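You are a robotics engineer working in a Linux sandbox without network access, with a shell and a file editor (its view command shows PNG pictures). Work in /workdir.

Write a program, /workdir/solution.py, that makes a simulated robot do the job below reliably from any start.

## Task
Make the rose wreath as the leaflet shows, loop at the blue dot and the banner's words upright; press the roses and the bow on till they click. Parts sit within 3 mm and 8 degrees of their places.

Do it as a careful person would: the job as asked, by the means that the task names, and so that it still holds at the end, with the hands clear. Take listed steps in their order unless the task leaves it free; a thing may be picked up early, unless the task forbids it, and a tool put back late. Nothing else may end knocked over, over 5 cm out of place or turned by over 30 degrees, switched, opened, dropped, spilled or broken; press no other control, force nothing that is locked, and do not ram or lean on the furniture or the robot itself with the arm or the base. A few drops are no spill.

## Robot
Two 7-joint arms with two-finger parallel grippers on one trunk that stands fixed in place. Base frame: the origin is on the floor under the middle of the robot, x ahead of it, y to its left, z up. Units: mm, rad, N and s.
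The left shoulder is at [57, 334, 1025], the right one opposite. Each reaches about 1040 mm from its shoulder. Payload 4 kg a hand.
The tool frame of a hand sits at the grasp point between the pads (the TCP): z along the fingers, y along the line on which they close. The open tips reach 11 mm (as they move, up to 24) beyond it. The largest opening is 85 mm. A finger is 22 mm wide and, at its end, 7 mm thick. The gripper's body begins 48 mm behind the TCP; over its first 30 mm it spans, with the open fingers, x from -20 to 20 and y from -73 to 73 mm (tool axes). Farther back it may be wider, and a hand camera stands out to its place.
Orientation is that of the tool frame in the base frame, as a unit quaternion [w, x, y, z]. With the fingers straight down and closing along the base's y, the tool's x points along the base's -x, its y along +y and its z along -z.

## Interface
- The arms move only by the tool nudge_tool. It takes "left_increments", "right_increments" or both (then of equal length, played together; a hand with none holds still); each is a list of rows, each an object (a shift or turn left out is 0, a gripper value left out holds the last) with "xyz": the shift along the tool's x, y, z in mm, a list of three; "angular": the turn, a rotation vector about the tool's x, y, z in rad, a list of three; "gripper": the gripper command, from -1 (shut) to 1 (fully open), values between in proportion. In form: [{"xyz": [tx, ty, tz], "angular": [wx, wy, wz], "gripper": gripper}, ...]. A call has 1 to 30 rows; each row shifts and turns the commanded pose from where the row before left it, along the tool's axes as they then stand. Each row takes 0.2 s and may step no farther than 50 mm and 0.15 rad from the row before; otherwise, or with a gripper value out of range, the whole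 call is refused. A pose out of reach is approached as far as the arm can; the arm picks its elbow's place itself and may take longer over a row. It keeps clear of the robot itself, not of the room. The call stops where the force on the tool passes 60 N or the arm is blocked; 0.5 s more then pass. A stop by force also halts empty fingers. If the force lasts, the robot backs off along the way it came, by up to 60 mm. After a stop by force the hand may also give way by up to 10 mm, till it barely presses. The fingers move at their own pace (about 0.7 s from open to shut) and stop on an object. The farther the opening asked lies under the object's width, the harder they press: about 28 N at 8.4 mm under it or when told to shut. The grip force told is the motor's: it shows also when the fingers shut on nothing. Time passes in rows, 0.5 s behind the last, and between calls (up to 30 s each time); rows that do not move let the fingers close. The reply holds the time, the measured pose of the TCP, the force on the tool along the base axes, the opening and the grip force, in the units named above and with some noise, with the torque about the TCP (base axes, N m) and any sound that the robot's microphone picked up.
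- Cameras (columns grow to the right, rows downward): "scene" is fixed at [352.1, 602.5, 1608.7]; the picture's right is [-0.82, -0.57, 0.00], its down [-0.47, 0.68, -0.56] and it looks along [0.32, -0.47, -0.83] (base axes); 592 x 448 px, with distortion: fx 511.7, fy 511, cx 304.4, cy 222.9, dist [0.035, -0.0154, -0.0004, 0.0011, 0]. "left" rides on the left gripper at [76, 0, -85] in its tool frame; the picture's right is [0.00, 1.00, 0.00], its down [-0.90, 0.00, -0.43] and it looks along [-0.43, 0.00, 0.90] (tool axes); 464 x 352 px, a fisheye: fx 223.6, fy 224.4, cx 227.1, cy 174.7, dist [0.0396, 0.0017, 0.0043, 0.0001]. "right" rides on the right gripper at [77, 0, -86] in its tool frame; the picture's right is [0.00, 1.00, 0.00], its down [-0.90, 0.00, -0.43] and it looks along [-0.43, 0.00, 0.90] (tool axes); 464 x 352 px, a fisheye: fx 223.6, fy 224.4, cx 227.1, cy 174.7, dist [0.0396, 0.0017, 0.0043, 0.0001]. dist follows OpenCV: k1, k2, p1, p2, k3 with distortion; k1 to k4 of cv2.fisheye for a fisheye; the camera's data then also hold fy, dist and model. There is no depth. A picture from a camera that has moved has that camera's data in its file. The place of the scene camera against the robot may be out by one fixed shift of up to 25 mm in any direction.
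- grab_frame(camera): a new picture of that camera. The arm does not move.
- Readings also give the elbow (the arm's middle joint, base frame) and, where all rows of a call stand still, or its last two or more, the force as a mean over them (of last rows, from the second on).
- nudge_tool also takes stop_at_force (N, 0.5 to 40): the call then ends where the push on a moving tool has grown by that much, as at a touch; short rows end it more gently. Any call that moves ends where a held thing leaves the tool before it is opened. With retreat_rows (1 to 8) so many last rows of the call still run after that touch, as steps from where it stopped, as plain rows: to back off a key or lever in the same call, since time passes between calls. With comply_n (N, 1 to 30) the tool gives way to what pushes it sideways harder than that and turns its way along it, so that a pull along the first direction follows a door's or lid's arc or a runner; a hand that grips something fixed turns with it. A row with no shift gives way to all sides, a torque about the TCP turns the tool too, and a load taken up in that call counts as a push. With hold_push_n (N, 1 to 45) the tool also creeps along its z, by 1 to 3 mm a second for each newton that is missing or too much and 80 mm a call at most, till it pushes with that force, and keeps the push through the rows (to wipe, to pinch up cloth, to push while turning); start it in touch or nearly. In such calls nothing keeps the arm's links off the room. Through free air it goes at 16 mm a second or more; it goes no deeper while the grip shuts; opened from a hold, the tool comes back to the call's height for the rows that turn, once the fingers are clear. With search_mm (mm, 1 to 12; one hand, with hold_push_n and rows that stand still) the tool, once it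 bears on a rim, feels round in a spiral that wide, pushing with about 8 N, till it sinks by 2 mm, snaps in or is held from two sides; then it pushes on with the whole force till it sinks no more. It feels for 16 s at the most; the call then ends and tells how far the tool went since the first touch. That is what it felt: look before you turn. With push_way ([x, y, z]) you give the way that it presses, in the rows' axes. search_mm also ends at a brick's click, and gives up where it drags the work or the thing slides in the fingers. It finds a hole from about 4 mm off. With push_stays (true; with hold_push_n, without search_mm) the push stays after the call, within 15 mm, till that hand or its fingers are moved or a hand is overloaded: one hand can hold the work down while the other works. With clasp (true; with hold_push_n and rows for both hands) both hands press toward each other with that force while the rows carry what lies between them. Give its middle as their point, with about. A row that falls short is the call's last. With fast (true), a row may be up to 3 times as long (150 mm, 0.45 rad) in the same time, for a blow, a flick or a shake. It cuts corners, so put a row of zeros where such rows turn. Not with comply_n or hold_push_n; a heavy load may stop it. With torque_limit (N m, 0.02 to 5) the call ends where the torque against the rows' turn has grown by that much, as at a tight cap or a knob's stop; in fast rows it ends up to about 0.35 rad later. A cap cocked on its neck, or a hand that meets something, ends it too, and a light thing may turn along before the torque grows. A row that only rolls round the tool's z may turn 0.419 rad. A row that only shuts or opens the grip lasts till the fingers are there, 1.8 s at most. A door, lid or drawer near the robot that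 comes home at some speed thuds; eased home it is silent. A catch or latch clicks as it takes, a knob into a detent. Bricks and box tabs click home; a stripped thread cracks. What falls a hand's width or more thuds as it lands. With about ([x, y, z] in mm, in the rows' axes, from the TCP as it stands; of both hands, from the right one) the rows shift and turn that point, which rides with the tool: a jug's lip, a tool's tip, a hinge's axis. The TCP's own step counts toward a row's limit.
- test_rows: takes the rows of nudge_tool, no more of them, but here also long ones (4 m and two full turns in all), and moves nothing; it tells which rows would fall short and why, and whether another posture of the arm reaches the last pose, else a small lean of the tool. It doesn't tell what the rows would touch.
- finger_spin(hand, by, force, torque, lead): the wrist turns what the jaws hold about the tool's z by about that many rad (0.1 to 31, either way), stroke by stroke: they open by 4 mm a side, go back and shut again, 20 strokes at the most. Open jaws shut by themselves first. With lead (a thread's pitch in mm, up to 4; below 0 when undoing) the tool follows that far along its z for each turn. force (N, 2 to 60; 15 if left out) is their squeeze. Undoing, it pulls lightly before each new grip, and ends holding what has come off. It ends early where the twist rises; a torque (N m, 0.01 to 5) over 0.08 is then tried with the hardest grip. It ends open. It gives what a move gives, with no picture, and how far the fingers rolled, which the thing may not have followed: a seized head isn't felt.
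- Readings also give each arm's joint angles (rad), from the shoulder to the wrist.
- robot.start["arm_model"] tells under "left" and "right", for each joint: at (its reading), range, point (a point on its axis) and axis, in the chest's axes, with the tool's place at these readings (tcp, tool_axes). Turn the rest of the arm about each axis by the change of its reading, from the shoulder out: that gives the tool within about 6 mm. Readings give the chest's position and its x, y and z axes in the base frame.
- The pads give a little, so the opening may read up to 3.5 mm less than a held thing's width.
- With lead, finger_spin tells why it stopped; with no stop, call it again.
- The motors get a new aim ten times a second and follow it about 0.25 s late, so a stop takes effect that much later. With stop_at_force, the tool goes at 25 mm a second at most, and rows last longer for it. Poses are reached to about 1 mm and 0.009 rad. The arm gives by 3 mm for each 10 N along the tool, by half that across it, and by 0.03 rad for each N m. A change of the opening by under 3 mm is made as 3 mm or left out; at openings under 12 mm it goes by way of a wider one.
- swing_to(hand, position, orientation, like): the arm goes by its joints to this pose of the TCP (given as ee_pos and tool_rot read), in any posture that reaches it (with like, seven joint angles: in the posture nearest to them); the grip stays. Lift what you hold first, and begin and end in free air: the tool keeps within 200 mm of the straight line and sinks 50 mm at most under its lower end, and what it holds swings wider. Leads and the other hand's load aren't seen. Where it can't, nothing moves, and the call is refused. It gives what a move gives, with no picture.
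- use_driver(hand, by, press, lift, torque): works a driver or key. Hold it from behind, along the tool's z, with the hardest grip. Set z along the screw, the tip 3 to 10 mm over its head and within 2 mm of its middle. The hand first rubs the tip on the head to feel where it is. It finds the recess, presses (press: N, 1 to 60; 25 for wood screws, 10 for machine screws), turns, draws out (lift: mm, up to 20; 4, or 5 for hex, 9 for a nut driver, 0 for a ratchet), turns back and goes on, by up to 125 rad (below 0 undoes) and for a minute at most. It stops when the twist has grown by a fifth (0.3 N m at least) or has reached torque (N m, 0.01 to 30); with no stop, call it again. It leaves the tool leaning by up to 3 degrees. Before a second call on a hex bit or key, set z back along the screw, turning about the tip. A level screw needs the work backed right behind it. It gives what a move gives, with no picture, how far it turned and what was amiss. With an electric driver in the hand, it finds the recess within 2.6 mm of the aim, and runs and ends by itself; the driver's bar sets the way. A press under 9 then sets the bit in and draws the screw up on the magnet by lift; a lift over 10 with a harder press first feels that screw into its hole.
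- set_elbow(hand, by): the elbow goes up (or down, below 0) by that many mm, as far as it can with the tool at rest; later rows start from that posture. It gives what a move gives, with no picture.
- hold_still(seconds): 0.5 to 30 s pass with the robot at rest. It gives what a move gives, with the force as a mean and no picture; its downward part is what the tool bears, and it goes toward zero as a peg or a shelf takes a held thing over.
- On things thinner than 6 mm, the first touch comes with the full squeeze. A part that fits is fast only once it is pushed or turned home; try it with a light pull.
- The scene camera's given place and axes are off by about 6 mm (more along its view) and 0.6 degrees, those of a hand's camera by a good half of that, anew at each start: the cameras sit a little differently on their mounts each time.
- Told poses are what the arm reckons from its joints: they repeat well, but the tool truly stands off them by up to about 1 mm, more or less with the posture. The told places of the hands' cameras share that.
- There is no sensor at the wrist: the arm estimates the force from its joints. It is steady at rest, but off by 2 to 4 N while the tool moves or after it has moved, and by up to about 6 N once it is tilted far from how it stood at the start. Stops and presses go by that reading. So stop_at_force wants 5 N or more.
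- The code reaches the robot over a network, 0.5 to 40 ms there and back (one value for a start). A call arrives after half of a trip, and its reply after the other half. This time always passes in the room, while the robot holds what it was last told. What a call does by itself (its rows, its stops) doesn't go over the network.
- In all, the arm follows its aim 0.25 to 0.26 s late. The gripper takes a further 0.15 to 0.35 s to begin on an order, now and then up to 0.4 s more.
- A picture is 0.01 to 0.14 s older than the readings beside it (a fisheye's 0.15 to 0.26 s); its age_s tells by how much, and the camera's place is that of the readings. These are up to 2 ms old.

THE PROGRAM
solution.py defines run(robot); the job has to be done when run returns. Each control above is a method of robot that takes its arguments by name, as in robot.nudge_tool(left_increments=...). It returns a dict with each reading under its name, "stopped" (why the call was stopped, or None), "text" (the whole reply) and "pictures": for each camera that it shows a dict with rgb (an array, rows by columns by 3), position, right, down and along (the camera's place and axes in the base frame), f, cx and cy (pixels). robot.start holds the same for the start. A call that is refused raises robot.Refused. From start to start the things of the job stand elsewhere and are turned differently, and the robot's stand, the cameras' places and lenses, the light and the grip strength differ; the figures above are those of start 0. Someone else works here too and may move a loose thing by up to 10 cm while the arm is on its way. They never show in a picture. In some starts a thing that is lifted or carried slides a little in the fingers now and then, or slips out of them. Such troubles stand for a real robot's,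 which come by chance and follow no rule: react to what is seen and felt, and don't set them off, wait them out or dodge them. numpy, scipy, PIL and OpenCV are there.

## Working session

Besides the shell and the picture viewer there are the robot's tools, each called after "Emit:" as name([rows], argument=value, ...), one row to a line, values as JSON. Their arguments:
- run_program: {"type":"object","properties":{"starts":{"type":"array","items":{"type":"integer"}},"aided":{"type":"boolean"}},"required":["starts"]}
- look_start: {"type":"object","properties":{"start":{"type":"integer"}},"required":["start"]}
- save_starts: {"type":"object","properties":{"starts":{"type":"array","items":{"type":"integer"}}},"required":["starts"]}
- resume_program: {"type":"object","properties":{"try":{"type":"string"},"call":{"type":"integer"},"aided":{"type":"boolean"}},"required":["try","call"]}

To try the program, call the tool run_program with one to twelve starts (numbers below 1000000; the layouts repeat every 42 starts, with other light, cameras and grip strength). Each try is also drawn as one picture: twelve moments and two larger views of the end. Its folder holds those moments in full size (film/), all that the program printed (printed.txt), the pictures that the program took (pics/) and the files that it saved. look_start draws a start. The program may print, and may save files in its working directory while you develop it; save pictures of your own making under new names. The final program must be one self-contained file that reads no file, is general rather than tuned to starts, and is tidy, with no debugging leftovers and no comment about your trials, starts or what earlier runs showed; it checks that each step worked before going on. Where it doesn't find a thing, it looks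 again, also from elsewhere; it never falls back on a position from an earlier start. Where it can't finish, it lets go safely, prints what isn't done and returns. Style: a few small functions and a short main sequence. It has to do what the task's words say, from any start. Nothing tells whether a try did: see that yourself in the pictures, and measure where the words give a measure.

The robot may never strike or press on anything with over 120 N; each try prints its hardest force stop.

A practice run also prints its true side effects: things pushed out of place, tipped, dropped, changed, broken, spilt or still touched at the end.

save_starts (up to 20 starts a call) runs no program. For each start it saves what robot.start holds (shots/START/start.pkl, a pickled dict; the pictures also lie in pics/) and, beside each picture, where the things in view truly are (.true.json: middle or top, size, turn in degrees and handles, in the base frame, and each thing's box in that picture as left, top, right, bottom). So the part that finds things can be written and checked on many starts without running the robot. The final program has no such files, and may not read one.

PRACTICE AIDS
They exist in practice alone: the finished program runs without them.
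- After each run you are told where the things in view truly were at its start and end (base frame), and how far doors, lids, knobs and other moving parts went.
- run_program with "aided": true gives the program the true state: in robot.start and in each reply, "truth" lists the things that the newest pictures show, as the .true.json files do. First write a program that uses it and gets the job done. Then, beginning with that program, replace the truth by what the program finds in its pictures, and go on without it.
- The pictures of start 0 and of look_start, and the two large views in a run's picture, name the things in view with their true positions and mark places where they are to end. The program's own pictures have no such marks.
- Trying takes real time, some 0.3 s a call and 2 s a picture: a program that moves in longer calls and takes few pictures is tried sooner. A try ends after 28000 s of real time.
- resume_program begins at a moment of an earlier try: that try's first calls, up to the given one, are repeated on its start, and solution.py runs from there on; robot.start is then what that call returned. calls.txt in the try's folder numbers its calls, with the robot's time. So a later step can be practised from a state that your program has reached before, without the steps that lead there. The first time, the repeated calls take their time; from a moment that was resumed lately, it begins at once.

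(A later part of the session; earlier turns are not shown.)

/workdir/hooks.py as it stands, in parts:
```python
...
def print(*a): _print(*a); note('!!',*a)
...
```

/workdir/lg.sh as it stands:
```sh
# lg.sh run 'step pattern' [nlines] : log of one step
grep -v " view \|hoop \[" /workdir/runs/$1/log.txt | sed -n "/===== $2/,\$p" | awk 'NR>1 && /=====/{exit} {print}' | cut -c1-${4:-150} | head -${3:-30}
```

```bash
cd /workdir; sed -n 290,328p p/7_job.py; cat p/1_base.py p/3_kinds.py
```

```text
        direct = cost < 12 + 4 * attempt and slant_of(part) < (15 if kind in ROSES else 40)
        if not direct:
            tool, cost = choose_grip(bench, arm, kind, rested(arm, kind, part), None, noise)
        note('plan', kind.name, part, misfit, direct, cost, arm.angles(tool))
        if cost > 60:
            return None
        if hover is not None and np.linalg.norm((tool @ frame(-32 * UP) - hover)[:3, 3]) < 12 and angle_between(tool, hover) < 20:
            return part, tool, direct
        hover = tool @ frame(-32 * UP)
        arm.travel(hover, max(hover[2, 3] + 20, 850))
        views.append(bench.without_done(arm.look()))
        part, misfit = fit(kind, views, part, (5, 5, 8, 6, 6, 10))
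        level = rested(arm, kind, part)
        if level is not part:
            part, misfit = fit(kind, views, level, (5, 5, .1 if level[2, 3] in (TABLE, BOARD) else 3, .2, .2, 10), (1.5, .7, .7))
        noise = 0
    return None


def take(bench, arm, kind, part, tool):
    """Grips a part and lifts it."""
    arm.settle(tool @ frame(-25 * UP))
    if not arm.feel(tool, 8) and np.linalg.norm((arm.pose - tool)[:3, 3]) > 3:
        bench.bumps.append(carry(arm.measured(), box((0,), (-kind.gap / 2 - 4, kind.gap / 2 + 4), (tip_reach(kind.gap),))))
        raise Trouble(f'the fingers met something beside the {kind.name}')
    arm.pinch(kind.squeeze[0], kind.squeeze[-1])
    arm.held, arm.taken_from = np.linalg.inv(arm.measured()) @ part, part
    arm.held[1, 3] -= carry(arm.held, kind.contact)[1] * (abs(arm.held[1, 2]) < .7)
    arm.at_grip = arm.look() if kind in ROSES else None
    note('gripped', arm.read('opening'), arm.read('grasp_force'))
    arm.go(raised(arm.pose, 28), step=6)
    if not arm.holding() and abs(arm.held[1, 2]) < .7:
        raise Trouble(f'the {kind.name} is not in the fingers')
    if len(kind.stand) and slant_of(part) < 5 and part[2, 3] > BOARD + 4 and apart(part[:3, 3], bench.centre()) > 135:
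        bench.stands.append(carry(part, kind.stand))


def tool_for(bench, arm, kind, goals):
    """The easiest pose of the tool that brings the held part to one of the goals."""
from contextlib import suppress
from functools import cache
from itertools import product

import cv2
import numpy as np
from scipy import ndimage
from scipy.optimize import least_squares
from scipy.spatial.transform import Rotation

TABLE, BOARD, HOOP_TOP, PEG_TOP = 750., 756., 760., 780.5
HOOP_OUT, HOOP_IN, PEG_CIRCLE, DOT = 114., 70.8, 92., 11.7
SHOULDER = {'left': np.array([60., 330., 1025.]), 'right': np.array([60., -330., 1025.])}
UP = np.array([0., 0., 1.])
DOWN = np.diag([-1., 1., -1.])
ELBOW_UP = [-.4, .5, -.9, 1.5, .4, 1.4, 2.5]
CAMERA_AT = np.array([76.8, 0., -85.5])
CAMERA_AXES = Rotation.from_euler('zy', [90, -25.485], degrees=True).as_matrix()


class Trouble(Exception):
    """A step did not go as expected."""


# ---------------------------------------------------------------- geometry

def frame(at=(0, 0, 0), axes=np.eye(3)):
    pose = np.eye(4)
    pose[:3, :3], pose[:3, 3] = axes, at
    return pose


def turn(axis, degrees):
    i, j = {'x': (1, 2), 'y': (2, 0), 'z': (0, 1)}[axis]
    c, s = np.cos(np.radians(degrees)), np.sin(np.radians(degrees))
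    pose = np.eye(4)
    pose[[i, i, j, j], [i, j, i, j]] = c, -s, s, c
    return pose


def carry(pose, points):
    return points @ np.swapaxes(pose[..., :3, :3], -1, -2) + (pose[:3, 3] if pose.ndim == 2 else pose[..., None, :3, 3])


def raised(pose, by):
    return frame(by * UP) @ pose


def tool_pose(at, heading, tilt=0, lean=0):
    """Fingers down, turned to a heading, tilted about their closing line and leant across it."""
    return frame(at) @ turn('z', heading) @ turn('y', -tilt) @ turn('x', lean) @ frame(axes=DOWN)


def unit(degrees):
    a = np.radians(degrees)
    return np.stack([np.cos(a), np.sin(a), 0 * a], -1)


def heading_of(v):
    return np.degrees(np.arctan2(v[..., 1], v[..., 0]))


def slant_of(pose):
    return np.degrees(np.arccos(np.clip(pose[..., 2, 2], -1, 1)))


def wrapped(degrees, period=360):
    return (degrees + period / 2) % period - period / 2


def angle_between(a, b):
    return np.degrees(np.arccos(np.clip(((a * b)[..., :3, :3].sum((-1, -2)) - 1) / 2, -1, 1)))


def apart(a, b):
    return np.linalg.norm((np.asarray(a) - b)[..., :2], axis=-1)


def box(xs, ys, zs):
    return np.array(list(product(xs, ys, zs)), float)


def lathe(*rings):
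    return np.concatenate([r * unit(np.arange(0, 360, 20.)) + z * UP for r, z in rings])


def level_grid(low, high, z, step):
    x, y = np.meshgrid(np.arange(low[0], high[0], step), np.arange(low[1], high[1], step), indexing='ij')
    return np.stack([x, y, np.full_like(x, z)], -1)


def tip_reach(opening):
    return np.interp(opening, [0, 16, 30, 44, 60, 85], [24.1, 24.3, 23.6, 22.1, 18.9, 10.8])


def finger_pieces(opening):
    """Convex pieces that hold the fingers, in the tool frame."""
    y, z = opening / 2, tip_reach(opening)
    one = [box((-11, 11), (y, y + 7), (z - 38, z)),
           np.r_[box((-8, 8), (y + 6, y + 12), (z - 7,)), box((-13, 13), (y + 4, y + 19), (z - 44,))],
           np.r_[box((-15, 15), (y + 3, y + 36), (z - 46,)), box((-19, 19), (7, 52 + y / 2), (-72,))]]
    return one + [piece * [1, -1, 1] for piece in one]


# ---------------------------------------------------------------- the parts

class Kind:
    """A sort of part. Its frame has the origin under its hole, z up and y along the line on which the fingers close.

    pieces: convex point sets, each with the index of its colour (None for a hole)
    period: the turn after which it looks the same; headings: the turns at which it can be held or put on
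    contact, depth: how high it is held and how far the finger tips go past that
    gap, squeeze: the opening to come down with, and the widest and narrowest one to close to
    give: a tilt and a lean of the hand against the part that are still comfortable
    spots: where else it can be pinched, along its y or z, to be moved or stood up; stand: what it is laid out on
    seat, twist: its height on the wreath and its turn from the peg's radius; top: where it is pressed, if it clicks
    """

    def __init__(self, name, colours, pieces, *, period, headings, contact, depth, gap, squeeze, give, seat, twist,
                 spots=(), stand=(), top=None):
        self.name, self.colours, self.period, self.headings = name, colours, period, headings
        self.contact, self.depth, self.gap, self.squeeze, self.give = contact * UP, depth, gap, squeeze, give
        self.seat, self.twist, self.spots, self.stand, self.top = seat, twist, spots, stand, top
        self.points = np.concatenate([points for points, _ in pieces])
        self.middle = (self.points.min(0) + self.points.max(0)) / 2
        ends = np.cumsum([0] + [len(points) for points, _ in pieces])
        self.spans = [(slice(a, b), index) for a, b, (_, index) in zip(ends, ends[1:], pieces)]

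    def footprint(self, heading, step):
        """The part seen from above, on a grid of that step."""
        half = int(np.abs(self.points).max() / step) + 6
        image = np.zeros((2 * half + 1,) * 2, np.uint8)
        for span, index in self.spans:
            if index == 0:
                fill(image, carry(turn('z', heading), self.points[span])[:, 1::-1] / step + half, 1)
        return image


def banner_pieces():
    strips = [(box((x, x + 20.5), (-14, 14), (0, 3)), 0) for x in np.arange(-102.5, 102, 20.5)]
    return strips + [(lathe((3.5, 1.5)) + (x, 0, 0), None) for x in (-90.6, 90.6)]


def loop_pieces():
    ring = [np.array([r * unit(a + b) + (32.6, 0, z) for b in (0, 30) for r in (8, 13.1) for z in (.7, 2.7)]) for a in range(0, 360, 30)]
    return [(points, 0) for points in [lathe((7.7, 0), (7.7, 10.6)), box((6, 22), (-5, 5), (.7, 2.7))] + ring]


def leaf_pieces():
    blade = np.array([(x, side * y, 6.4) for x, y in ((6, 2), (18.4, 10.8), (28.2, 8.7), (40, 0)) for side in (-1, 1)])
    return [(lathe((7.5, 0), (7.5, 7.4)), 0), (blade, 0), (blade * [-1, 1, 1], 0)]


def rose_pieces():
    petal = np.array([r * unit(a) + 26.1 * UP for r, a in ((10, 0), (24.5, 9), (24.5, -9), (21.9, 28), (21.9, -28))] + [(9, 0, 12)])
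    bloom = [lathe((13.5, 10.3), (20.5, 26), (19.5, 28.5), (11.6, 33.1))] + [carry(turn('z', a), petal) for a in range(0, 360, 72)]
    return [(lathe((6.8, 0), (6.8, 10.3)), 1)] + [(points, 0) for points in bloom]


def bow_pieces():
    t = np.linspace(0, np.pi, 9)
    edge = np.c_[29.6 * np.sin(t), 4.5 + 7.1 * np.sin(t), 15.8 + 9.3 * np.sin(2 * t) * np.abs(np.sin(t)) ** 1.2]
    half = [np.r_[edge[i:i + 2], edge[i:i + 2] * [1, -1, 1]] for i in range(8)]
    half.append(carry(turn('z', 23), np.r_[box((-5, 6), (0,), (11.6,)), box((-5, 6), (-34,), (7.7,))]))
    ribbon = half + [points * [-1, 1, 1] for points in half] + [box((-5.6, 5.6), (-7.2, 7.2), (11, 22.6))]
    return [(lathe((6.8, 0), (6.8, 10.3)), 1)] + [(points, 0) for points in ribbon]


PIN = lathe((6.5, 0), (2.5, 14))
BANNER = Kind('banner', ['paper'], banner_pieces(), period=180, headings=[0], contact=1.5, depth=6, gap=45, squeeze=[26],
              give=(14, 3), seat=760, twist=-90, stand=box((-49, -41, 41, 49), range(-20, 21, 10), (0,)))
LOOP = Kind('loop', ['blue'], loop_pieces(), period=360, headings=[0], contact=6.5, depth=4.5, gap=30, squeeze=[0],
            give=(14, 3), seat=760, twist=0, spots=[(0, 0, 5), (32, 0, 2)], stand=np.r_[PIN, box((29, 36), (-16, 0, 16), (0,))])
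LEAF = Kind('leaf pair', ['green'], leaf_pieces(), period=180, headings=[0, 180], contact=4.5, depth=3.5, gap=30, squeeze=[0],
            give=(14, 3), seat=763, twist=20, spots=[(0, 0, 4), (22, 0, 6), (-22, 0, 6)], stand=PIN)
BOW = Kind('bow', ['blue', 'green'], bow_pieces(), period=360, headings=[0], contact=18, depth=5, gap=34, squeeze=[25.5, 10],
           give=(12, 5), seat=772, twist=-90, spots=[(0, 0, 11)], top=25)
WHITE, PINK, YELLOW, RED = ROSES = [
    Kind(name + ' rose', [colour, 'green'], rose_pieces(), period=72, headings=range(0, 360, 15), contact=28, depth=16, gap=58,
         squeeze=[49, 36], give=(25, 0), seat=772, twist=0, top=35.5)
    for name, colour in (('white', 'white'), ('pink', 'reddish'), ('yellow', 'yellow'), ('red', 'reddish'))]

# The leaflet's steps; pegs count anticlockwise from the blue dot.
STEPS = ([(BANNER, 0), (LOOP, 0)] + [(LEAF, peg) for peg in range(1, 9)]
         + [(WHITE, 1), (WHITE, 6), (PINK, 2), (PINK, 5), (YELLOW, 3), (YELLOW, 8), (RED, 4), (RED, 7), (BOW, 0)])
```

```bash
cd /workdir; cat p/2_view.py p/4_fit.py p/5_hoop.py
```

```text
# ---------------------------------------------------------------- pictures

def ramp(value, low, high):
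    return np.clip((value - low) / (high - low), 0, 1)


def fill(image, pixels, value):
    cv2.fillConvexPoly(image, cv2.convexHull(np.int32(pixels * 16)), value, cv2.LINE_8, 4)


class View:
    """One picture of a hand camera, with the means to go between pixels and places."""

    def __init__(self, picture, opening):
        self.raw = picture['rgb'].astype(np.float32)
        self.focal = np.array([picture['f'], picture['fy']])
        self.centre = np.array([picture['cx'], picture['cy']])
        self.dist, self.opening = picture['dist'], opening
        axes = np.array([picture['right'], picture['down'], picture['along']]).T
        self.tool = frame(picture['position'], Rotation.from_matrix(axes @ CAMERA_AXES.T).as_matrix()) @ frame(-CAMERA_AT)
        self.correct(np.zeros(6), np.ones(3))

    def mount(self, error):
        """Applies the error of the camera's mount: three shifts in mm and three turns in 1/100 rad."""
        self.at = carry(self.tool, CAMERA_AT + error[:3])
        self.axes = self.tool[:3, :3] @ Rotation.from_rotvec(error[3:] / 100).as_matrix() @ CAMERA_AXES
        return self

    def correct(self, error, gains):
        self.mount(error)
        self.rgb, self.masks, self.taken = self.raw * np.float32(gains), {}, {}
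        v, u = np.indices(self.raw.shape[:2])
        hidden = np.uint8((np.hypot(u - self.centre[0], v - self.centre[1]) > 240) | (v > 305))
        for piece in finger_pieces(self.opening):
            fill(hidden, self.pixels(carry(self.tool, piece)), 1)
        hidden[[0, -1]] = hidden[:, [0, -1]] = 1
        self.open = np.float32(1 - cv2.dilate(hidden, np.ones((5, 5))))
        self.bare = self.open.copy()
        return self

    def stretch(self, angle):
        return np.polyval([*self.dist[::-1], 1], angle * angle)

    def pixels(self, points):
        q = (points - self.at) @ self.axes
        r = np.hypot(q[..., :1], q[..., 1:2]) + 1e-9
        angle = np.minimum(np.arctan2(r, q[..., 2:]), 1.5)
        return self.centre + self.focal * q[..., :2] * angle * self.stretch(angle) / r

    def on_level(self, pixels, z):
        q = (pixels - self.centre) / self.focal
        angle = r = np.hypot(q[..., :1], q[..., 1:]) + 1e-9
        for _ in range(5):
            angle = r / self.stretch(angle)
        ray = np.concatenate([q / r * np.sin(angle), np.cos(angle)], -1) @ self.axes.T
        return self.at + ray * (z - self.at[2]) / ray[..., 2:]

    def sample(self, image, points):
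        uv = np.float32(self.pixels(points))
        flat = uv.reshape(-1, uv.shape[-2], 2)
        return cv2.remap(image, flat[..., 0], flat[..., 1], cv2.INTER_LINEAR).reshape(uv.shape[:-1] + image.shape[2:])

    def ignore(self, colour, points):
        fill(self.taken.setdefault(colour, np.zeros_like(self.open)), self.pixels(points), 1)

    def disregard(self, kind, pose):
        """Marks where a known part shows, so that it is not taken for another part or for the hoop."""
        points = carry(pose, kind.points)
        for span, index in kind.spans:
            if index is not None:
                self.ignore(kind.colours[index], points[span])
                fill(self.bare, self.pixels(points[span]), 0)

    def clear(self, colour):
        """Where a colour can tell something of a loose part."""
        return self.open * (1 - cv2.dilate(self.taken.get(colour, 0 * self.open), disc(7)))

    def mask(self, colour):
        """How much each pixel has of a colour, from 0 to 1."""
        if colour not in self.masks:
            red, green, blue = np.moveaxis(cv2.GaussianBlur(self.rgb, (0, 0), .7), -1, 0)
            light = red + green + blue + 6
            self.masks[colour] = np.float32(COLOURS[colour]((red - green) / light, (blue - green) / light, np.log(light)))
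        return self.masks[colour]


def disc(size):
    return cv2.getStructuringElement(cv2.MORPH_ELLIPSE, (size, size))


def closed(image, kernel):
    return cv2.morphologyEx(image, cv2.MORPH_CLOSE, kernel)


def opened(image, kernel):
    return cv2.morphologyEx(image, cv2.MORPH_OPEN, kernel)


def white_petals(a, b, light):
    """They have the table's hue, but are full of edges, and either amid the board or dark and with fine folds."""
    hue = ramp(a - b, .21, .15) * ramp(abs(a - .04), .07, .04) * ramp(b, -.03, -.05)
    edges = cv2.erode(closed(cv2.GaussianBlur(np.hypot(*np.gradient(light)), (0, 0), 1), disc(15)), disc(5))
    folds = hue * ramp(closed(light, disc(9)) - light, .02, .06)
    dark = ramp(light - np.percentile(light, 90), -.2, -.5) * cv2.dilate(opened(closed(folds, disc(13)), disc(11)), disc(7))
    amid = closed(opened(COLOURS['board'](a, b, light), disc(7)), np.ones((61, 61)))
    return opened(closed(hue * ramp(edges, .012, .028) * np.maximum(dark, amid), disc(5)), disc(7))


# a and b are the shares by which red and blue exceed green, light is the logarithm of the brightness
COLOURS = {
    'green': lambda a, b, light: ramp(a, .01, -.08) * ramp(b, -.03, -.07),
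    'blue': lambda a, b, light: ramp(b - a, -.04, .12) * ramp(b, -.08, -.03),
    'yellow': lambda a, b, light: ramp(b, -.13, -.21) * ramp(a, 0, .04),
    'reddish': lambda a, b, light: ramp(a + b, .02, .09) * ramp(a, .03, .07),
    'deep red': lambda a, b, light: ramp(a, .26, .34),
    'white': white_petals,
    'paper': lambda a, b, light: ramp(b, -.055, -.038) * ramp(a, -.05, -.02) * ramp(a, .10, .06),
    'table': lambda a, b, light: ramp(a - b, .18, .15) * ramp(light - np.percentile(light, 90), -1., -.8),
    'board': lambda a, b, light: ramp(abs(a - .13), .06, .04) * ramp(abs(b + .12), .055, .04),
}


# ---------------------------------------------------------------- finding parts in pictures

class Patch:
    """The piece of a picture round a part, to be compared with the part's outline."""

    def __init__(self, view, kind, pose, margin=16):
        self.view, self.kind = view, kind
        uv = view.pixels(carry(pose, kind.points))
        self.low = np.clip(uv.min(0) - margin, 0, np.subtract(view.open.shape[::-1], 24)).astype(int)
        high = np.maximum(uv.max(0) + margin, self.low + 16).astype(int)
        window = np.s_[self.low[1]:high[1], self.low[0]:high[0]]
        self.weight = np.dstack([view.clear(colour)[window] * weight for colour, weight in zip(kind.colours, (1, 1.7))])
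        self.seen = np.dstack([view.mask(colour)[window] for colour in kind.colours])

    def drawn(self, pose):
        points = carry(pose, self.kind.points)
        uv = (self.view.pixels(points) - self.low) * 3 + 1
        distance = np.linalg.norm(points - self.view.at, axis=1)
        image = np.zeros(np.multiply(self.seen.shape, (3, 3, 1)), np.uint8)
        for span, index in sorted(self.kind.spans, key=lambda piece: 0 if piece[1] is None else -distance[piece[0]].mean()):
            fill(image, uv[span], (255 * (index == 0), 255 * (index == 1)))
        small = cv2.resize(image, self.seen.shape[1::-1], interpolation=cv2.INTER_AREA)
        return cv2.GaussianBlur(np.float32(small) / 255, (0, 0), .8).reshape(self.seen.shape)

    def residual(self, pose, blur):
        return cv2.GaussianBlur((self.drawn(pose) - self.seen) * self.weight, (0, 0), blur).ravel()

    def misfit(self, pose):
        """How much of the part and its near surroundings disagrees with the picture, as a share of the part."""
        drawn = self.drawn(pose)
        near = cv2.dilate(drawn.sum(-1), np.ones((13, 13)))[..., None] > .5
        return ((((drawn - self.seen) * self.weight) ** 2 * near).sum() + 30) / ((drawn * self.weight).sum() + 30)


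def fit(kind, views, pose, slack, blurs=(3, 3, 1.5, 1.5, 1.5, .7, .7, .7)):
    """Moves a pose till the part's outline matches the views; slack is how far off it may be, in mm and degrees about its axes."""
    patches = [Patch(view, kind, pose) for view in views]
    stiffness = 8 / np.square(slack)

    def posed(x):
        return pose @ frame(kind.contact + x[:3], Rotation.from_rotvec(np.radians(x[3:])).as_matrix()) @ frame(-kind.contact)

    def residual(x, blur):
        return np.concatenate([patch.residual(posed(x), blur) for patch in patches])

    x = np.zeros(6)
    for count, blur in enumerate(blurs):
        steps = np.array([.7, .7, .9, 2, 2, 1.5]) * (-1) ** count
        now = residual(x, blur)
        slope = np.array([(residual(x + step, blur) - now) for step in np.diag(steps)]) / steps[:, None]
        x -= np.clip(np.linalg.solve(slope @ slope.T + np.diag(stiffness), slope @ now + stiffness * x), -5 * abs(steps), 5 * abs(steps))
    return posed(x), max(patch.misfit(posed(x)) for patch in patches)


def drift(before, after, pixel):
    """By how many pixels the pattern round a pixel has moved between two pictures, and how alike they are there."""
    def pattern(view, size):
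        light = np.log(cv2.getRectSubPix(view.raw.sum(-1), (size, size), tuple(map(float, pixel))) + 20)
        return np.tanh(15 * (cv2.GaussianBlur(light, (0, 0), 1) - cv2.GaussianBlur(light, (0, 0), 2.5)))

    _, likeness, _, at = cv2.minMaxLoc(cv2.matchTemplate(pattern(after, 65), pattern(before, 45), cv2.TM_CCOEFF_NORMED))
    return apart(at, 10), likeness


def overlay(views, colour, grid):
    """A colour's map on a level grid, taken mostly from the views that look straight down on each place."""
    total, weights = 0, 1e-9
    for view in views:
        weight = view.sample(view.clear(colour), grid) * (100 / np.linalg.norm(grid - view.at, axis=-1)) ** 5
        total, weights = total + weight * view.sample(view.mask(colour), grid), weights + weight
    return np.float32(total / weights)


def sightings(kind, views, centre, reach, step=3.):
    """Rough poses at which the views show something like the part, the likeliest first."""
    grid = level_grid(centre - reach - 110, centre + reach + 110, BOARD + 8 + .6 * kind.contact[2], step)
    seen = overlay(views, kind.colours[0], grid)
    headings = np.arange(0, kind.period, 6 if kind is BANNER else 12)
    scores = []
    for heading in headings:
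        inside = kind.footprint(heading, step)
        around = cv2.dilate(inside, np.ones((7, 7))) - inside
        scores.append(cv2.filter2D(seen, -1, inside / inside.sum() - around / around.sum()))
    score, best = np.max(scores, 0), np.argmax(scores, 0)
    peaks = (score == ndimage.maximum_filter(score, int(50 / step))) & (score > .18) & (np.abs(grid - centre)[..., :2].max(-1) < reach)
    if kind in (PINK, RED):
        peaks &= (cv2.blur(overlay(views, 'deep red', grid), (7, 7)) > .5 * cv2.blur(seen, (7, 7))) == (kind is RED)
    found = []
    for i, j in np.argwhere(peaks)[np.argsort(-score[peaks])]:
        peak = np.zeros_like(seen)
        peak[i, j] = 1
        covered = cv2.dilate(peak, kind.footprint(headings[best[i, j]], step)[::-1, ::-1])
        if seen[covered > 0].mean() > .7 * score[i, j]:  # else it is mostly a part that has been found already
            found.append(frame([*grid[i, j, :2], BOARD + (0 if kind.top else 8)]) @ turn('z', headings[best[i, j]]))
            seen *= 1 - cv2.dilate(covered, disc(5))
    return found


def identify(kind, views, pose):
    """Tries a part in all orientations about a rough pose; gives the pose that suits the views best, and its misfit."""
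    pose, _ = fit(kind, views, pose, (10, 10, 20, 6, 6, 20), (5, 4, 4, 3, 3, 2))
    patches = [Patch(view, kind, pose, 40) for view in views]
    guesses = [frame(carry(pose, kind.middle), axes) @ frame(-kind.middle) for axes in Rotation.random(900, 0).as_matrix()]
    guesses.sort(key=lambda guess: sum(np.square(patch.residual(guess, 4)).sum() for patch in patches))
    guesses[14:] = [pose, pose @ frame(kind.middle) @ turn('x', 180) @ frame(-kind.middle)]
    tries = [fit(kind, views, guess, (8, 8, 8, 20, 20, 20), (4, 3, 3, 2, 2, 1.5, 1.5)) for guess in guesses]
    note('tries', *sorted({(round(float(m), 3), int(slant_of(p))) for p, m in tries})[:8])
    return min(tries, key=lambda found: found[1] + slant_of(found[0]) / 20000)


# ---------------------------------------------------------------- the hoop and the room round it

def hoop_pose(x):
    return frame([x[0], x[1], 0]) @ turn('z', x[2])


def place_of(hoop, kind, peg):
    """Where a part belongs on the wreath."""
    radius = PEG_CIRCLE * np.cos(np.radians(80)) if kind is BANNER else PEG_CIRCLE
    return hoop_pose(hoop) @ turn('z', 40 * peg) @ frame([radius, 0, kind.seat]) @ turn('z', kind.twist)


def spot_hoop(views):
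    """Rough place of the hoop: where an outer and an inner circle of edges lie, turned to where the band is bluest."""
    grid = level_grid((330, -420), (980, 420), HOOP_TOP - 2, 3.)
    k = level_grid((-126, -126), (127, 127), 0, 3.)
    r = apart(k, 0) + 1e-6
    ring = np.exp(-(r - HOOP_OUT) ** 2 / 18) / HOOP_OUT - np.exp(-(r - HOOP_IN) ** 2 / 18) / HOOP_IN
    ring /= np.abs(ring).sum()
    score = 0
    for view in views:
        gx, gy = np.gradient(cv2.GaussianBlur(np.log(view.sample(view.raw, grid)[..., 2] + 10), (0, 0), 1))
        size = np.hypot(gx, gy) + .03
        score = score + cv2.filter2D(gx / size, -1, ring * k[..., 0] / r) + cv2.filter2D(gy / size, -1, ring * k[..., 1] / r)
    centre = grid[np.unravel_index(score.argmax(), score.shape)]
    band = centre + np.linspace(82, 102, 6)[:, None, None] * unit(np.arange(360.))
    blueness = 0
    for view in views:
        red, _, blue = np.moveaxis(view.sample(view.raw, band) + 10, -1, 0)
        blueness = blueness + (view.sample(view.open, band) * np.maximum(0, np.log(blue / red))).mean(0)
    return np.r_[centre[:2], ndimage.gaussian_filter1d(blueness, 5, mode='wrap').argmax()], score.max() / len(views)


def hoop_circles(hoop):
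    centre = np.r_[hoop[:2], HOOP_TOP]
    return (centre, HOOP_OUT), (centre, HOOP_IN), (centre + (PEG_CIRCLE + .7) * unit(hoop[2]), DOT)


def edge_pixels(view, centre, radius, reach):
    """Pixels on the outline of the hoop or of the blue dot, near where it is expected; their heights; and pixels per mm there."""
    out = unit(np.arange(0, 360, 6 if radius == DOT else 2))
    rim = centre + radius * out
    out = -out if radius == HOOP_IN else out
    if radius != DOT:
        rim[((view.at - rim) * out).sum(1) > 0, 2] = TABLE
    steps = np.arange(-reach - 2, reach + 2.1, .25)
    along = np.cross(out, UP)[:, None, None] * np.linspace(-1, 1, 5)[:, None, None] * min(1.5, radius / 15)
    colour = view.sample(view.rgb, rim[:, None, None] + out[:, None, None] * steps[:, None] + along).mean(1) + 3
    red, green, blue = np.moveaxis(colour, -1, 0)
    level = (red - blue) / colour.sum(-1) if radius == DOT else blue / blue.mean(1, keepdims=True)
    slope = ndimage.gaussian_filter1d(level, 2, axis=1, order=1)
    row, peak = np.arange(len(out)), slope[:, 8:-8].argmax(1) + 8
    a, b, c = (slope[row, peak + i] for i in (-1, 0, 1))
    found = rim + out * (steps[peak] + .25 * np.clip(.5 * (a - c) / (a - 2 * b + c - 1e-9), -1, 1))[:, None]
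    inside, outside = (np.log(colour[row, peak + i] / green[row, peak + i, None]) for i in (-8, 8))
    good = (b > .01) & (b >= np.maximum(a, c)) & (view.sample(view.bare, found) > .9)
    if radius == DOT:
        good &= (inside[:, 2] > inside[:, 0]) & (outside[:, 0] > outside[:, 2])
    else:
        good &= (abs(inside[:, 0] - .2) < .15) & (outside[:, 2] > inside[:, 2] + .08) & (outside[:, 2] < -.12)
    found -= .7 * out * (found[:, 2:] == TABLE)  # the width of the shadow at the foot
    pixels = view.pixels(found)
    return pixels[good], found[good, 2:], apart(view.pixels(found + out), pixels)[good]


def fit_hoop(views, hoop, reaches, calibrate=False):
    """Fits the hoop's x, y and turn to its edges, and with calibrate also the camera's mount. Tells how many edge points agree."""
    x = np.r_[hoop, np.zeros(6 * calibrate)]
    slack = np.array([5, 5, 1, 6, 6, 6, 1.5, 1.5, 1.5])[:len(x)]

    def gaps(x):
        seen = [view.mount(x[3:]) if calibrate else view for view in views]
        return np.concatenate([(apart(view.on_level(pixels, z), centre) - radius) * scale for view, found in zip(seen, edges)
                               for (pixels, z, scale), (centre, radius) in zip(found, hoop_circles(x))])

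    for reach in reaches:
        edges = [[edge_pixels(view, *circle, reach) for circle in hoop_circles(x)] for view in views]
        before = np.r_[x[:3], np.zeros(6 * calibrate)]
        x = least_squares(lambda x: np.r_[gaps(x), (x - before) / slack], x, loss='soft_l1', f_scale=.5).x
        agreeing = (abs(gaps(x)) < .8).sum()
    return x, agreeing


def spot_peg(view, tip, ground, base):
    """Where the tip of a free peg shows, near where it is expected; None if it does not.

    The peg rises from that height, out of a pale or blue disc of radius base, or else out of a collar or the banner.
    """
    grid = level_grid(tip - 30, tip + 30, PEG_TOP, .25)
    k = level_grid((-22, -22), (22.1, 22.1), 0, .25)
    foot = (view.at - tip) * (PEG_TOP - ground) / (view.at[2] - ground)
    shaft = np.min([apart(k, share * foot) for share in np.linspace(0, 1, 11)], 0) < 3
    red, green, blue = np.moveaxis(np.log(view.sample(view.rgb, grid) + 5), -1, 0)
    if base:
        beyond = apart(k, foot) * (view.at[2] - ground) / (view.at[2] - PEG_TOP) - base
        inside, around = (abs(beyond + 1.5) < 1.5) & ~shaft, (abs(beyond - 1.5) < 1.5) & ~shaft
        image = 2 * blue - 1.4 * red
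    else:
        inside, around = shaft, (apart(k, foot) < 6) & ~shaft
        image = np.clip(2 * red - green - blue, -.2, .5) * .7 + .3 * red * (ground > 765)
    score = cv2.filter2D(image, -1, inside / inside.sum() - around / around.sum())
    score[apart(grid, tip) > 9] = 0
    found = grid[np.unravel_index(score.argmax(), score.shape)]
    note('peg', found - tip, score.max(), foot)
    return found if score.max() > (.33 if ground > 765 else .18) else None


def white_balance(views, hoop):
    """Gains that give the hoop's band its known colour."""
    band = np.r_[hoop[:2], HOOP_TOP] + np.array([80, 105.])[:, None, None] * unit(np.arange(0, 360, 6.))
    colours = np.concatenate([view.sample(view.raw, band)[view.sample(view.open, band) > .9] for view in views]) + 1
    return np.exp([.17, 0, -.41] - np.median(np.log(colours / colours[:, 1:2]), 0))


class Skyline:
    """How high pale things such as the leaflet may stand: lines of sight that end on bare wood vote for free air."""

    LOW, STEP, LEVELS = np.array([150., -850.]), 8., np.arange(TABLE, 1000, 10)

    def __init__(self):
        self.grid = level_grid(self.LOW, (1100, 850), 0, self.STEP)
        self.votes = np.zeros(self.grid.shape[:2] + self.LEVELS.shape)
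        self.height = np.where(self.grid[..., 0] < 400, TABLE, 1040.)

    def carve(self, view):
        pale = cv2.blur(view.mask('paper'), (5, 5))
        labels, _ = ndimage.label(opened(np.uint8((pale < .5) & (view.open > 0)), np.ones((21, 21))))
        vote = np.float32(np.where((labels > 0) & (np.bincount(labels.ravel()) > 6000)[labels], 1, -.5 * pale * view.open))
        for level, z in enumerate(self.LEVELS[self.LEVELS < view.at[2] - 40]):
            self.votes[..., level] += view.sample(vote, self.grid + z * UP)
        free = (self.votes > 0) & (ndimage.minimum_filter1d(self.votes, 7, origin=-3) >= 0) | (self.grid[..., :1] < 400)
        height = np.where(free.any(-1), self.LEVELS[free.argmax(-1)], 1040.)
        # what could not be seen past is taken to rise steeply, like the leaflet
        self.height = np.minimum(height, 795 + 2.75 * self.STEP * ndimage.distance_transform_edt(height > 795))

    def at(self, points):
        index = np.clip(np.round((points[..., :2] - self.LOW) / self.STEP), 0, np.subtract(self.height.shape, 1)).astype(int)
        return self.height[index[..., 0], index[..., 1]]
```

```bash
cd /workdir; python - <<'E'
import glob,re,collections
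d=collections.defaultdict(list)
for f in sorted(glob.glob('runs/0[23]*/log.txt')):
    if int(f.split('/')[1][:3])<24: continue
    cur=None; p=[]
    for l in open(f):
        if '=====' in l: cur=l.split()[2]
        if ' pinch ' in l: p.append(tuple(l.split()[2:5]))
        if ' gripped ' in l and cur in('white','pink','yellow','red','bow'):
            d['bow' if cur=='bow' else 'rose'].append((f.split('/')[1],p,tuple(l.split()[2:4]))); p=[]
        elif ' gripped ' in l: p=[]
for k in d:
    print(k,len(d[k]))
import numpy as np
a=np.array([[float(x) for x in r[2]] for r in d['rose']])
w=a[:,0]+a[:,1]*0.0
print(np.round(np.percentile(a[:,0],[0,2,10,25,50,75,90,98,100]),1), np.round(np.percentile(a[:,1],[0,2,10,25,50,75,90,98,100]),1))
for r in d['rose'][-45:]: print(r)
for r in d['bow'][-24:]: print(r)
E
cat exp_tail.py
```

```text
rose 135
bow 26
[38.  41.4 41.6 42.  42.4 42.8 42.9 42.9 42.9] [ 0.   3.5  5.   6.6  8.6  9.8 11.3 13.3 13.8]
('029_start72', [], ('42.00', '5.10'))
('029_start72', [], ('42.80', '8.00'))
('029_start72', [], ('42.80', '8.90'))
('029_start72', [], ('42.40', '6.40'))
('029_start72', [], ('42.00', '4.10'))
('029_start72', [], ('42.80', '7.90'))
('029_start72', [], ('42.80', '8.70'))
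('029_start72', [], ('42.40', '8.30'))
('030_start111', [('49', '49.30', '0.10'), ('45.90', '46.50', '0.00'), ('42.80', '43.10', '0.00')], ('42.50', '8.50'))
('030_start111', [('49', '49.60', '0.10'), ('45.90', '45.60', '0.00'), ('42.80', '43.10', '0.90'), ('40.44', '42.80', '4.90')], ('42.50', '10.10'))
('030_start111', [('49', '48.70', '0.00'), ('45.90', '45.90', '0.00'), ('42.80', '43.70', '0.90'), ('40.44', '42.80', '7.10')], ('42.80', '11.50'))
('030_start111', [('49', '48.70', '0.30'), ('45.90', '45.90', '0.20'), ('42.80', '43.70', '1.20'), ('40.51', '43.10', '6.20')], ('42.80', '7.90'))
('030_start111', [('49', '48.70', '0.00'), ('45.90', '45.90', '0.10'), ('42.80', '42.80', '0.00'), ('39.70', '41.90', '7.40')], ('41.90', '7.80'))
('030_start111', [('49', '49.30', '0.10'), ('45.90', '46.50', '0.00'), ('42.80', '43.10', '0.10')], ('41.90', '8.90'))
('030_start111', [('49', '49.30', '0.00'), ('45.90', '45.90', '0.10'), ('42.80', '43.70', '0.60')], ('42.80', '10.00'))
('030_start111', [('49', '49.30', '0.00'), ('45.90', '45.90', '0.10'), ('42.80', '43.10', '0.10'), ('39.70', '41.90', '5.80')], ('41.90', '11.60'))
('030_start111', [('49', '48.70', '0.10'), ('45.90', '45.60', '0.00'), ('42.80', '42.80', '0.00'), ('39.70', '42.50', '6.10')], ('41.90', '11.10'))
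('030_start111', [('49', '48.70', '0.20'), ('45.90', '45.60', '0.00'), ('42.80', '43.10', '0.10')], ('42.80', '10.40'))
('030_start155', [('49', '49.10', '0.00'), ('45.90', '46.40', '0.00'), ('42.80', '43.30', '0.10'), ('39.70', '42.00', '6.00')], ('41.60', '8.30'))
('030_start155', [('49', '49.10', '0.20'), ('45.90', '46.40', '0.00'), ('42.80', '43.70', '0.40')], ('42.80', '9.00'))
('030_start155', [('49', '48.70', '0.10'), ('45.90', '46.00', '0.10'), ('42.80', '42.80', '0.00'), ('39.70', '42.40', '6.00')], ('42.00', '9.80'))
('030_start155', [('49', '48.70', '0.00'), ('45.90', '45.60', '0.10'), ('42.80', '42.80', '0.10'), ('39.70', '42.00', '7.40')], ('42.00', '7.90'))
('030_start155', [('49', '49.10', '0.20'), ('45.90', '46.40', '0.00'), ('42.80', '43.70', '0.40')], ('42.80', '7.90'))
('030_start155', [('49', '48.70', '0.10'), ('45.90', '46.00', '0.10'), ('42.80', '43.70', '1.50'), ('40.58', '42.80', '4.90')], ('42.80', '9.60'))
('030_start155', [('49', '48.70', '0.10'), ('45.90', '45.60', '0.00'), ('42.80', '43.30', '0.80'), ('40.42', '42.80', '6.20')], ('42.40', '9.90'))
('030_start155', [('49', '49.10', '0.10'), ('45.90', '46.40', '0.20'), ('42.80', '43.30', '0.10'), ('39.70', '42.80', '5.80')], ('42.40', '10.10'))
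('030_start57', [('49', '49.20', '0.00'), ('45.90', '46.00', '0.20'), ('42.80', '43.20', '0.00')], ('41.60', '8.80'))
('030_start57', [('49', '48.80', '0.20'), ('45.90', '46.00', '0.00'), ('42.80', '43.20', '0.40')], ('42.30', '9.90'))
('030_start57', [('49', '49.20', '0.00'), ('45.90', '46.50', '0.10'), ('42.80', '43.20', '0.00')], ('42.10', '8.60'))
('030_start57', [('49', '49.70', '0.00'), ('45.90', '46.50', '0.10'), ('42.80', '43.70', '0.00')], ('42.10', '7.80'))
('030_start57', [('49', '49.20', '0.00'), ('45.90', '46.50', '0.10'), ('42.80', '43.20', '0.10'), ('39.70', '39.10', '0.10'), ('36.60', '38.00', '5.40')], ('38.00', '11.50'))
('030_start57', [('49', '48.80', '0.00'), ('45.90', '46.00', '0.20'), ('42.80', '42.80', '0.10'), ('39.70', '42.10', '7.40')], ('41.60', '8.70'))
('030_start57', [('49', '49.70', '0.10'), ('45.90', '45.50', '0.10'), ('42.80', '43.70', '1.80')], ('42.80', '9.40'))
('030_start57', [('49', '49.20', '0.00'), ('45.90', '46.50', '0.00'), ('42.80', '43.70', '0.00')], ('42.80', '11.00'))
('030_start57', [('49', '48.80', '0.10'), ('45.90', '45.50', '0.00'), ('42.80', '42.80', '0.00'), ('39.70', '41.60', '5.50')], ('41.20', '13.30'))
('030_start69', [('49', '49.30', '0.10'), ('45.90', '46.10', '0.00'), ('42.80', '43.20', '0.10'), ('39.70', '42.30', '7.30')], ('42.30', '10.50'))
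('030_start69', [('49', '49.30', '0.10'), ('45.90', '46.40', '0.20'), ('42.80', '43.20', '0.00'), ('39.70', '42.00', '6.60')], ('42.00', '8.00'))
('030_start69', [('49', '49.30', '0.00'), ('45.90', '46.40', '0.10'), ('42.80', '43.50', '0.60')], ('42.90', '8.60'))
('030_start69', [('49', '48.70', '0.10'), ('45.90', '45.50', '0.00'), ('42.80', '42.90', '0.10'), ('39.70', '42.00', '5.40')], ('41.50', '9.40'))
('030_start69', [('49', '49.30', '0.10'), ('45.90', '46.40', '0.10'), ('42.80', '43.50', '0.10')], ('42.90', '8.90'))
('030_start69', [('49', '49.30', '0.00'), ('45.90', '46.40', '0.10'), ('42.80', '43.20', '0.10'), ('39.70', '42.00', '6.90'), ('38.68', '42.00', '7.30')], ('42.00', '13.10'))
('030_start69', [('49', '49.30', '0.00'), ('45.90', '46.40', '0.00'), ('42.80', '43.50', '0.30')], ('42.90', '8.50'))
('030_start69', [('49', '48.70', '0.00'), ('45.90', '45.50', '0.00'), ('42.80', '42.90', '0.10'), ('39.70', '42.00', '5.00')], ('42.00', '9.70'))
('030_start69', [('49', '48.70', '0.00'), ('45.90', '45.50', '0.10'), ('42.80', '42.90', '0.10'), ('39.70', '42.00', '5.70')], ('42.00', '9.40'))
('030_start69', [('49', '48.70', '0.00'), ('45.90', '45.50', '0.10'), ('42.80', '43.20', '1.10'), ('40.49', '43.20', '4.60')], ('42.90', '9.90'))
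('024_start89', [], ('17.90', '9.30'))
('024_start90', [], ('18.00', '8.00'))
('024_start96', [], ('17.20', '14.30'))
('024_start96', [], ('17.20', '12.50'))
('024_start96', [], ('17.60', '13.30'))
('026_start113', [], ('16.80', '13.50'))
('026_start113', [], ('16.80', '10.80'))
('026_start84', [], ('16.10', '10.60'))
('029_start57', [], ('19.10', '16.00'))
('029_start57', [], ('16.10', '17.60'))
('029_start66', [], ('16.00', '8.50'))
('029_start66', [], ('16.50', '12.40'))
('029_start67', [], ('18.50', '13.00'))
('029_start72', [], ('15.60', '9.40'))
('029_start72', [], ('17.60', '14.00'))
('029_start72', [], ('16.10', '9.40'))
('030_start111', [('25.50', '25.70', '0.10'), ('22.40', '22.90', '0.70'), ('19.30', '18.90', '2.00'), ('17.19', '17.70', '2.30'), ('15.14', '15.20', '1.20'), ('12.86', '14.30', '7.30')], ('14.30', '8.40'))
('030_start111', [('25.50', '26.00', '0.10'), ('22.40', '22.90', '0.10'), ('19.30', '18.90', '0.00'), ('16.20', '16.10', '0.40'), ('13.10', '15.20', '7.10')], ('14.90', '10.90'))
('030_start155', [('25.50', '26.00', '0.60'), ('22.40', '22.10', '0.70'), ('19.30', '19.50', '3.60'), ('17.54', '19.10', '4.10')], ('19.10', '10.00'))
('030_start155', [('25.50', '26.00', '0.10'), ('22.40', '22.10', '0.00'), ('19.30', '19.10', '0.10'), ('16.20', '16.00', '0.70')], ('16.00', '8.80'))
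('030_start57', [('25.50', '26.00', '0.10'), ('22.40', '22.80', '0.10'), ('19.30', '20.50', '5.50')], ('20.50', '14.00'))
('030_start57', [('25.50', '25.50', '0.10'), ('22.40', '22.30', '0.10'), ('19.30', '19.60', '0.20')], ('17.70', '8.00'))
('030_start69', [('25.50', '25.50', '1.30'), ('23.23', '23.20', '0.20'), ('20.13', '21.20', '3.60'), ('18.38', '18.80', '3.10'), ('16.51', '18.30', '5.50'), ('15.18', '15.90', '2.40')], ('15.90', '9.20'))
('030_start69', [('25.50', '25.20', '0.10'), ('22.40', '22.30', '0.10'), ('19.30', '19.10', '0.10'), ('16.20', '17.10', '2.60'), ('14.22', '16.50', '6.70')], ('17.70', '14.60'))

def note(*a): pass
def run(robot):
    arm=Arm(robot,'right',Skyline()); log=open('log.txt','w')
    roses=[(559.3,-283,756,23.2),(594.1,-390.5,756,29.1),(693.3,-279.4,756,-3.5),(589,-482,750,66.7-72)]
    for i,((x,y,z,h),seq) in enumerate(zip(roses,SEQ)):
        tool=tool_pose([x,y,z+12+22.7],h-60)
        arm.grip(58)
        if i: arm.travel(raised(tool,40),850); arm.settle(raised(tool,25)); arm.feel(tool,8)
        out=[]
        for k in range(25):
            heard=''
            for o in seq:
                t=arm.reply['time']; arm.grip(o); heard+=str(arm.reply.get('heard'))
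            s='%.1f/%.1f(%.1f)'%(arm.read('opening'),arm.read('grasp_force'),arm.reply['time']-t)
            arm.play([{}]*4); heard+=str(arm.reply.get('heard'))
            out.append(s+'%.1f'%arm.read('grasp_force')+'CRACK'*('crack' in heard))
            arm.grip(58)
            if 'crack' in heard: break
        log.write(str(seq)+' '+' '.join(out)+'\n'); log.flush()
```

```bash
cd /workdir; sh lg.sh 030_start155 'bow' 70 150 | grep -v 'view\|hoop\|pinch' | head -50; echo; sh lg.sh 030_start111 'bow' 60 150 | grep -v 'view\|hoop' | head -40
```

```text
c586 ===== bow 0 t 769.80
c589 first <835.8 -508.5 750.1|88.9 0.1 -15.1> 0.63
c595 tries (0.176, 174) (0.178, 174) (0.182, 174) (0.183, 174) (0.184, 174) (0.184, 175) (0.185, 174) (0.186, 174)
c595 plan bow <836.6 -510.9 776.4|-88.8 2.6 175.1> 0.18 False 38.04 [-255.0 -53.6 -21.7]
c598 plan bow <837.0 -511.4 776.0|-88.9 2.7 175.3> 0.16 False 37.01 [-255.2 -53.5 -21.7]
c609 gripped 19.10 10.00
c610 set down <594.4 -334.9 787.6|-77.3 48.5 77.1> [-172.4 -29.2 27.5]
c612    event stopped in row 10 (right hand): the force on the tool changed by as much as was asked; the commanded pose now lies on the row's line, as
c614    event None None OOR right hand out of reach, approached as far as the arm can: row 12 (row 12: joint 6 at its end (1 is at the shoulder); shor
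c614 !! Peg 0: the right arm did not get to [ 623. -301.  884.].
c615    event None None OOR right hand out of reach, approached as far as the arm can: row 3 (row 3: joint 6 at its end (1 is at the shoulder); short 
c620 check <0.7 3.5 1.5|-1.8 -0.4 0.0> 0.94
c620 peg [0.5 0.0 0.0] 0.54 [1.5 0.4 9.4]
c623 first <621.0 -335.2 756.9|-138.6 -0.6 0.8> 0.04
c630 tries (0.051, 0) (0.052, 0) (0.053, 1) (0.054, 0) (0.054, 1) (0.934, 156)
c630 plan bow <620.7 -335.0 757.1|-138.7 -0.1 0.0> 0.05 True 0.79 [-138.7 0.0 0.0]
c632 plan bow <620.7 -335.1 756.1|-138.6 -0.0 -0.0> 0.06 True 0.00 [-138.6 0.0 0.0]
c639 gripped 16.00 8.80
c642 in hand <0.2 -0.3 0.7|0.1 -0.9 -0.1> 0.05
c642 peg [0.8 0.2 0.0] 0.58 [0.3 0.4 9.4]
c647 probe 0 [0.0 0.0 0.0] -0.30 [-0.7 -0.4 0.2] 9.60
c648 seated -0.20 [-0.7 -1.0 0.9]
c649 in hand <0.4 -0.1 0.5|-0.0 -1.2 -0.2> 0.06
c649 on peg <1.3 -0.1 2.3|0.0 -1.1 -0.1>
c652 check <0.9 0.0 1.5|0.1 -0.5 -0.2> 0.06
c655    event None snap 
c655 press 7 -0.40 [-1.1 -0.5 9.1] True
c658 end t 892.10

c619 ===== bow 0 t 861.50
c622 first <747.2 -523.3 757.0|-165.5 -0.5 0.3> 0.04
c622 plan bow <747.2 -523.3 757.0|-165.5 -0.5 0.3> 0.04 False 12.91 [-165.5 -19.4 -5.0]
c624 plan bow <746.7 -523.5 756.0|-165.5 -0.0 -0.0> 0.06 False 12.74 [-165.5 -19.4 -5.0]
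c628    event stopped in row 6 (right hand): the force on the tool changed by as much as was asked; the commanded pose now lies on the row's line, as 
c628 !! Peg 0: the fingers met something beside the bow.
c634 check <0.8 3.8 1.5|-2.0 -0.3 -0.0> 0.94
c634 peg [0.8 0.0 0.0] 0.54 [1.4 0.5 9.4]
c637 first <748.0 -527.2 758.6|-165.8 -0.2 0.4> 0.04
c643 tries (0.045, 0) (0.046, 0) (0.046, 1) (0.047, 1) (0.993, 145)
c643 plan bow <747.8 -527.1 757.5|-165.6 0.1 0.0> 0.04 False 29.33 [-165.6 -19.4 -5.0]
c645 plan bow <747.7 -527.3 756.1|-165.5 0.0 -0.0> 0.07 False 29.11 [-164.6 -20.6 -0.4]
c648 pinch 25.50 25.70 0.10
c649 pinch 22.40 22.90 0.70
c650 pinch 19.30 18.90 2.00
c652 pinch 17.19 17.70 2.30
c654    event stopped in row 2 (right hand): the held thing left the tool; the commanded pose is now the measured one crack 
c654 pinch 15.14 15.20 1.20
c656 pinch 12.86 14.30 7.30
c658 gripped 14.30 8.40
c659 set down <571.8 -442.2 756.1|-90.0 -1.0 0.0> [-88.9 -5.8 -20.0]
c666 first <579.5 -439.4 755.7|-88.1 -1.4 4.6> 0.06
c673 tries (0.083, 4) (0.083, 6) (0.084, 4) (0.084, 5) (0.084, 6) (0.085, 5) (0.085, 6) (0.093, 1)
c673 plan bow <579.5 -438.7 757.5|-87.8 0.1 4.7> 0.08 True 0.59 [-87.8 0.0 0.0]
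c675 plan bow <578.3 -438.9 756.0|-87.7 -0.0 0.1> 0.09 True 0.00 [-87.7 0.0 0.0]
c678 pinch 25.50 26.00 0.10
c679 pinch 22.40 22.90 0.10
c680 pinch 19.30 18.90 0.00
c681 pinch 16.20 16.10 0.40
c682 pinch 13.10 15.20 7.10
c684 gripped 14.90 10.90
c687 in hand <1.0 0.5 -0.2|0.4 -2.8 1.3> 0.05
c687 peg [0.8 0.0 0.0] 0.59 [-0.2 0.3 9.4]
c690 probe 0 [0.0 0.0 0.0] -0.39 [0.7 -0.1 1.3] 11.70
c691 seated 0.21 [0.2 -0.9 2.3]
c692 in hand <1.2 0.4 -0.1|0.1 -1.9 0.7> 0.06
c692 on peg <1.4 -0.1 1.6|0.2 -2.0 0.9>
c695 check <1.0 -0.3 1.5|0.4 -0.5 0.3> 0.08
c698    event None snap 
c698 press 7 0.40 [-1.6 1.6 11.5] True
```

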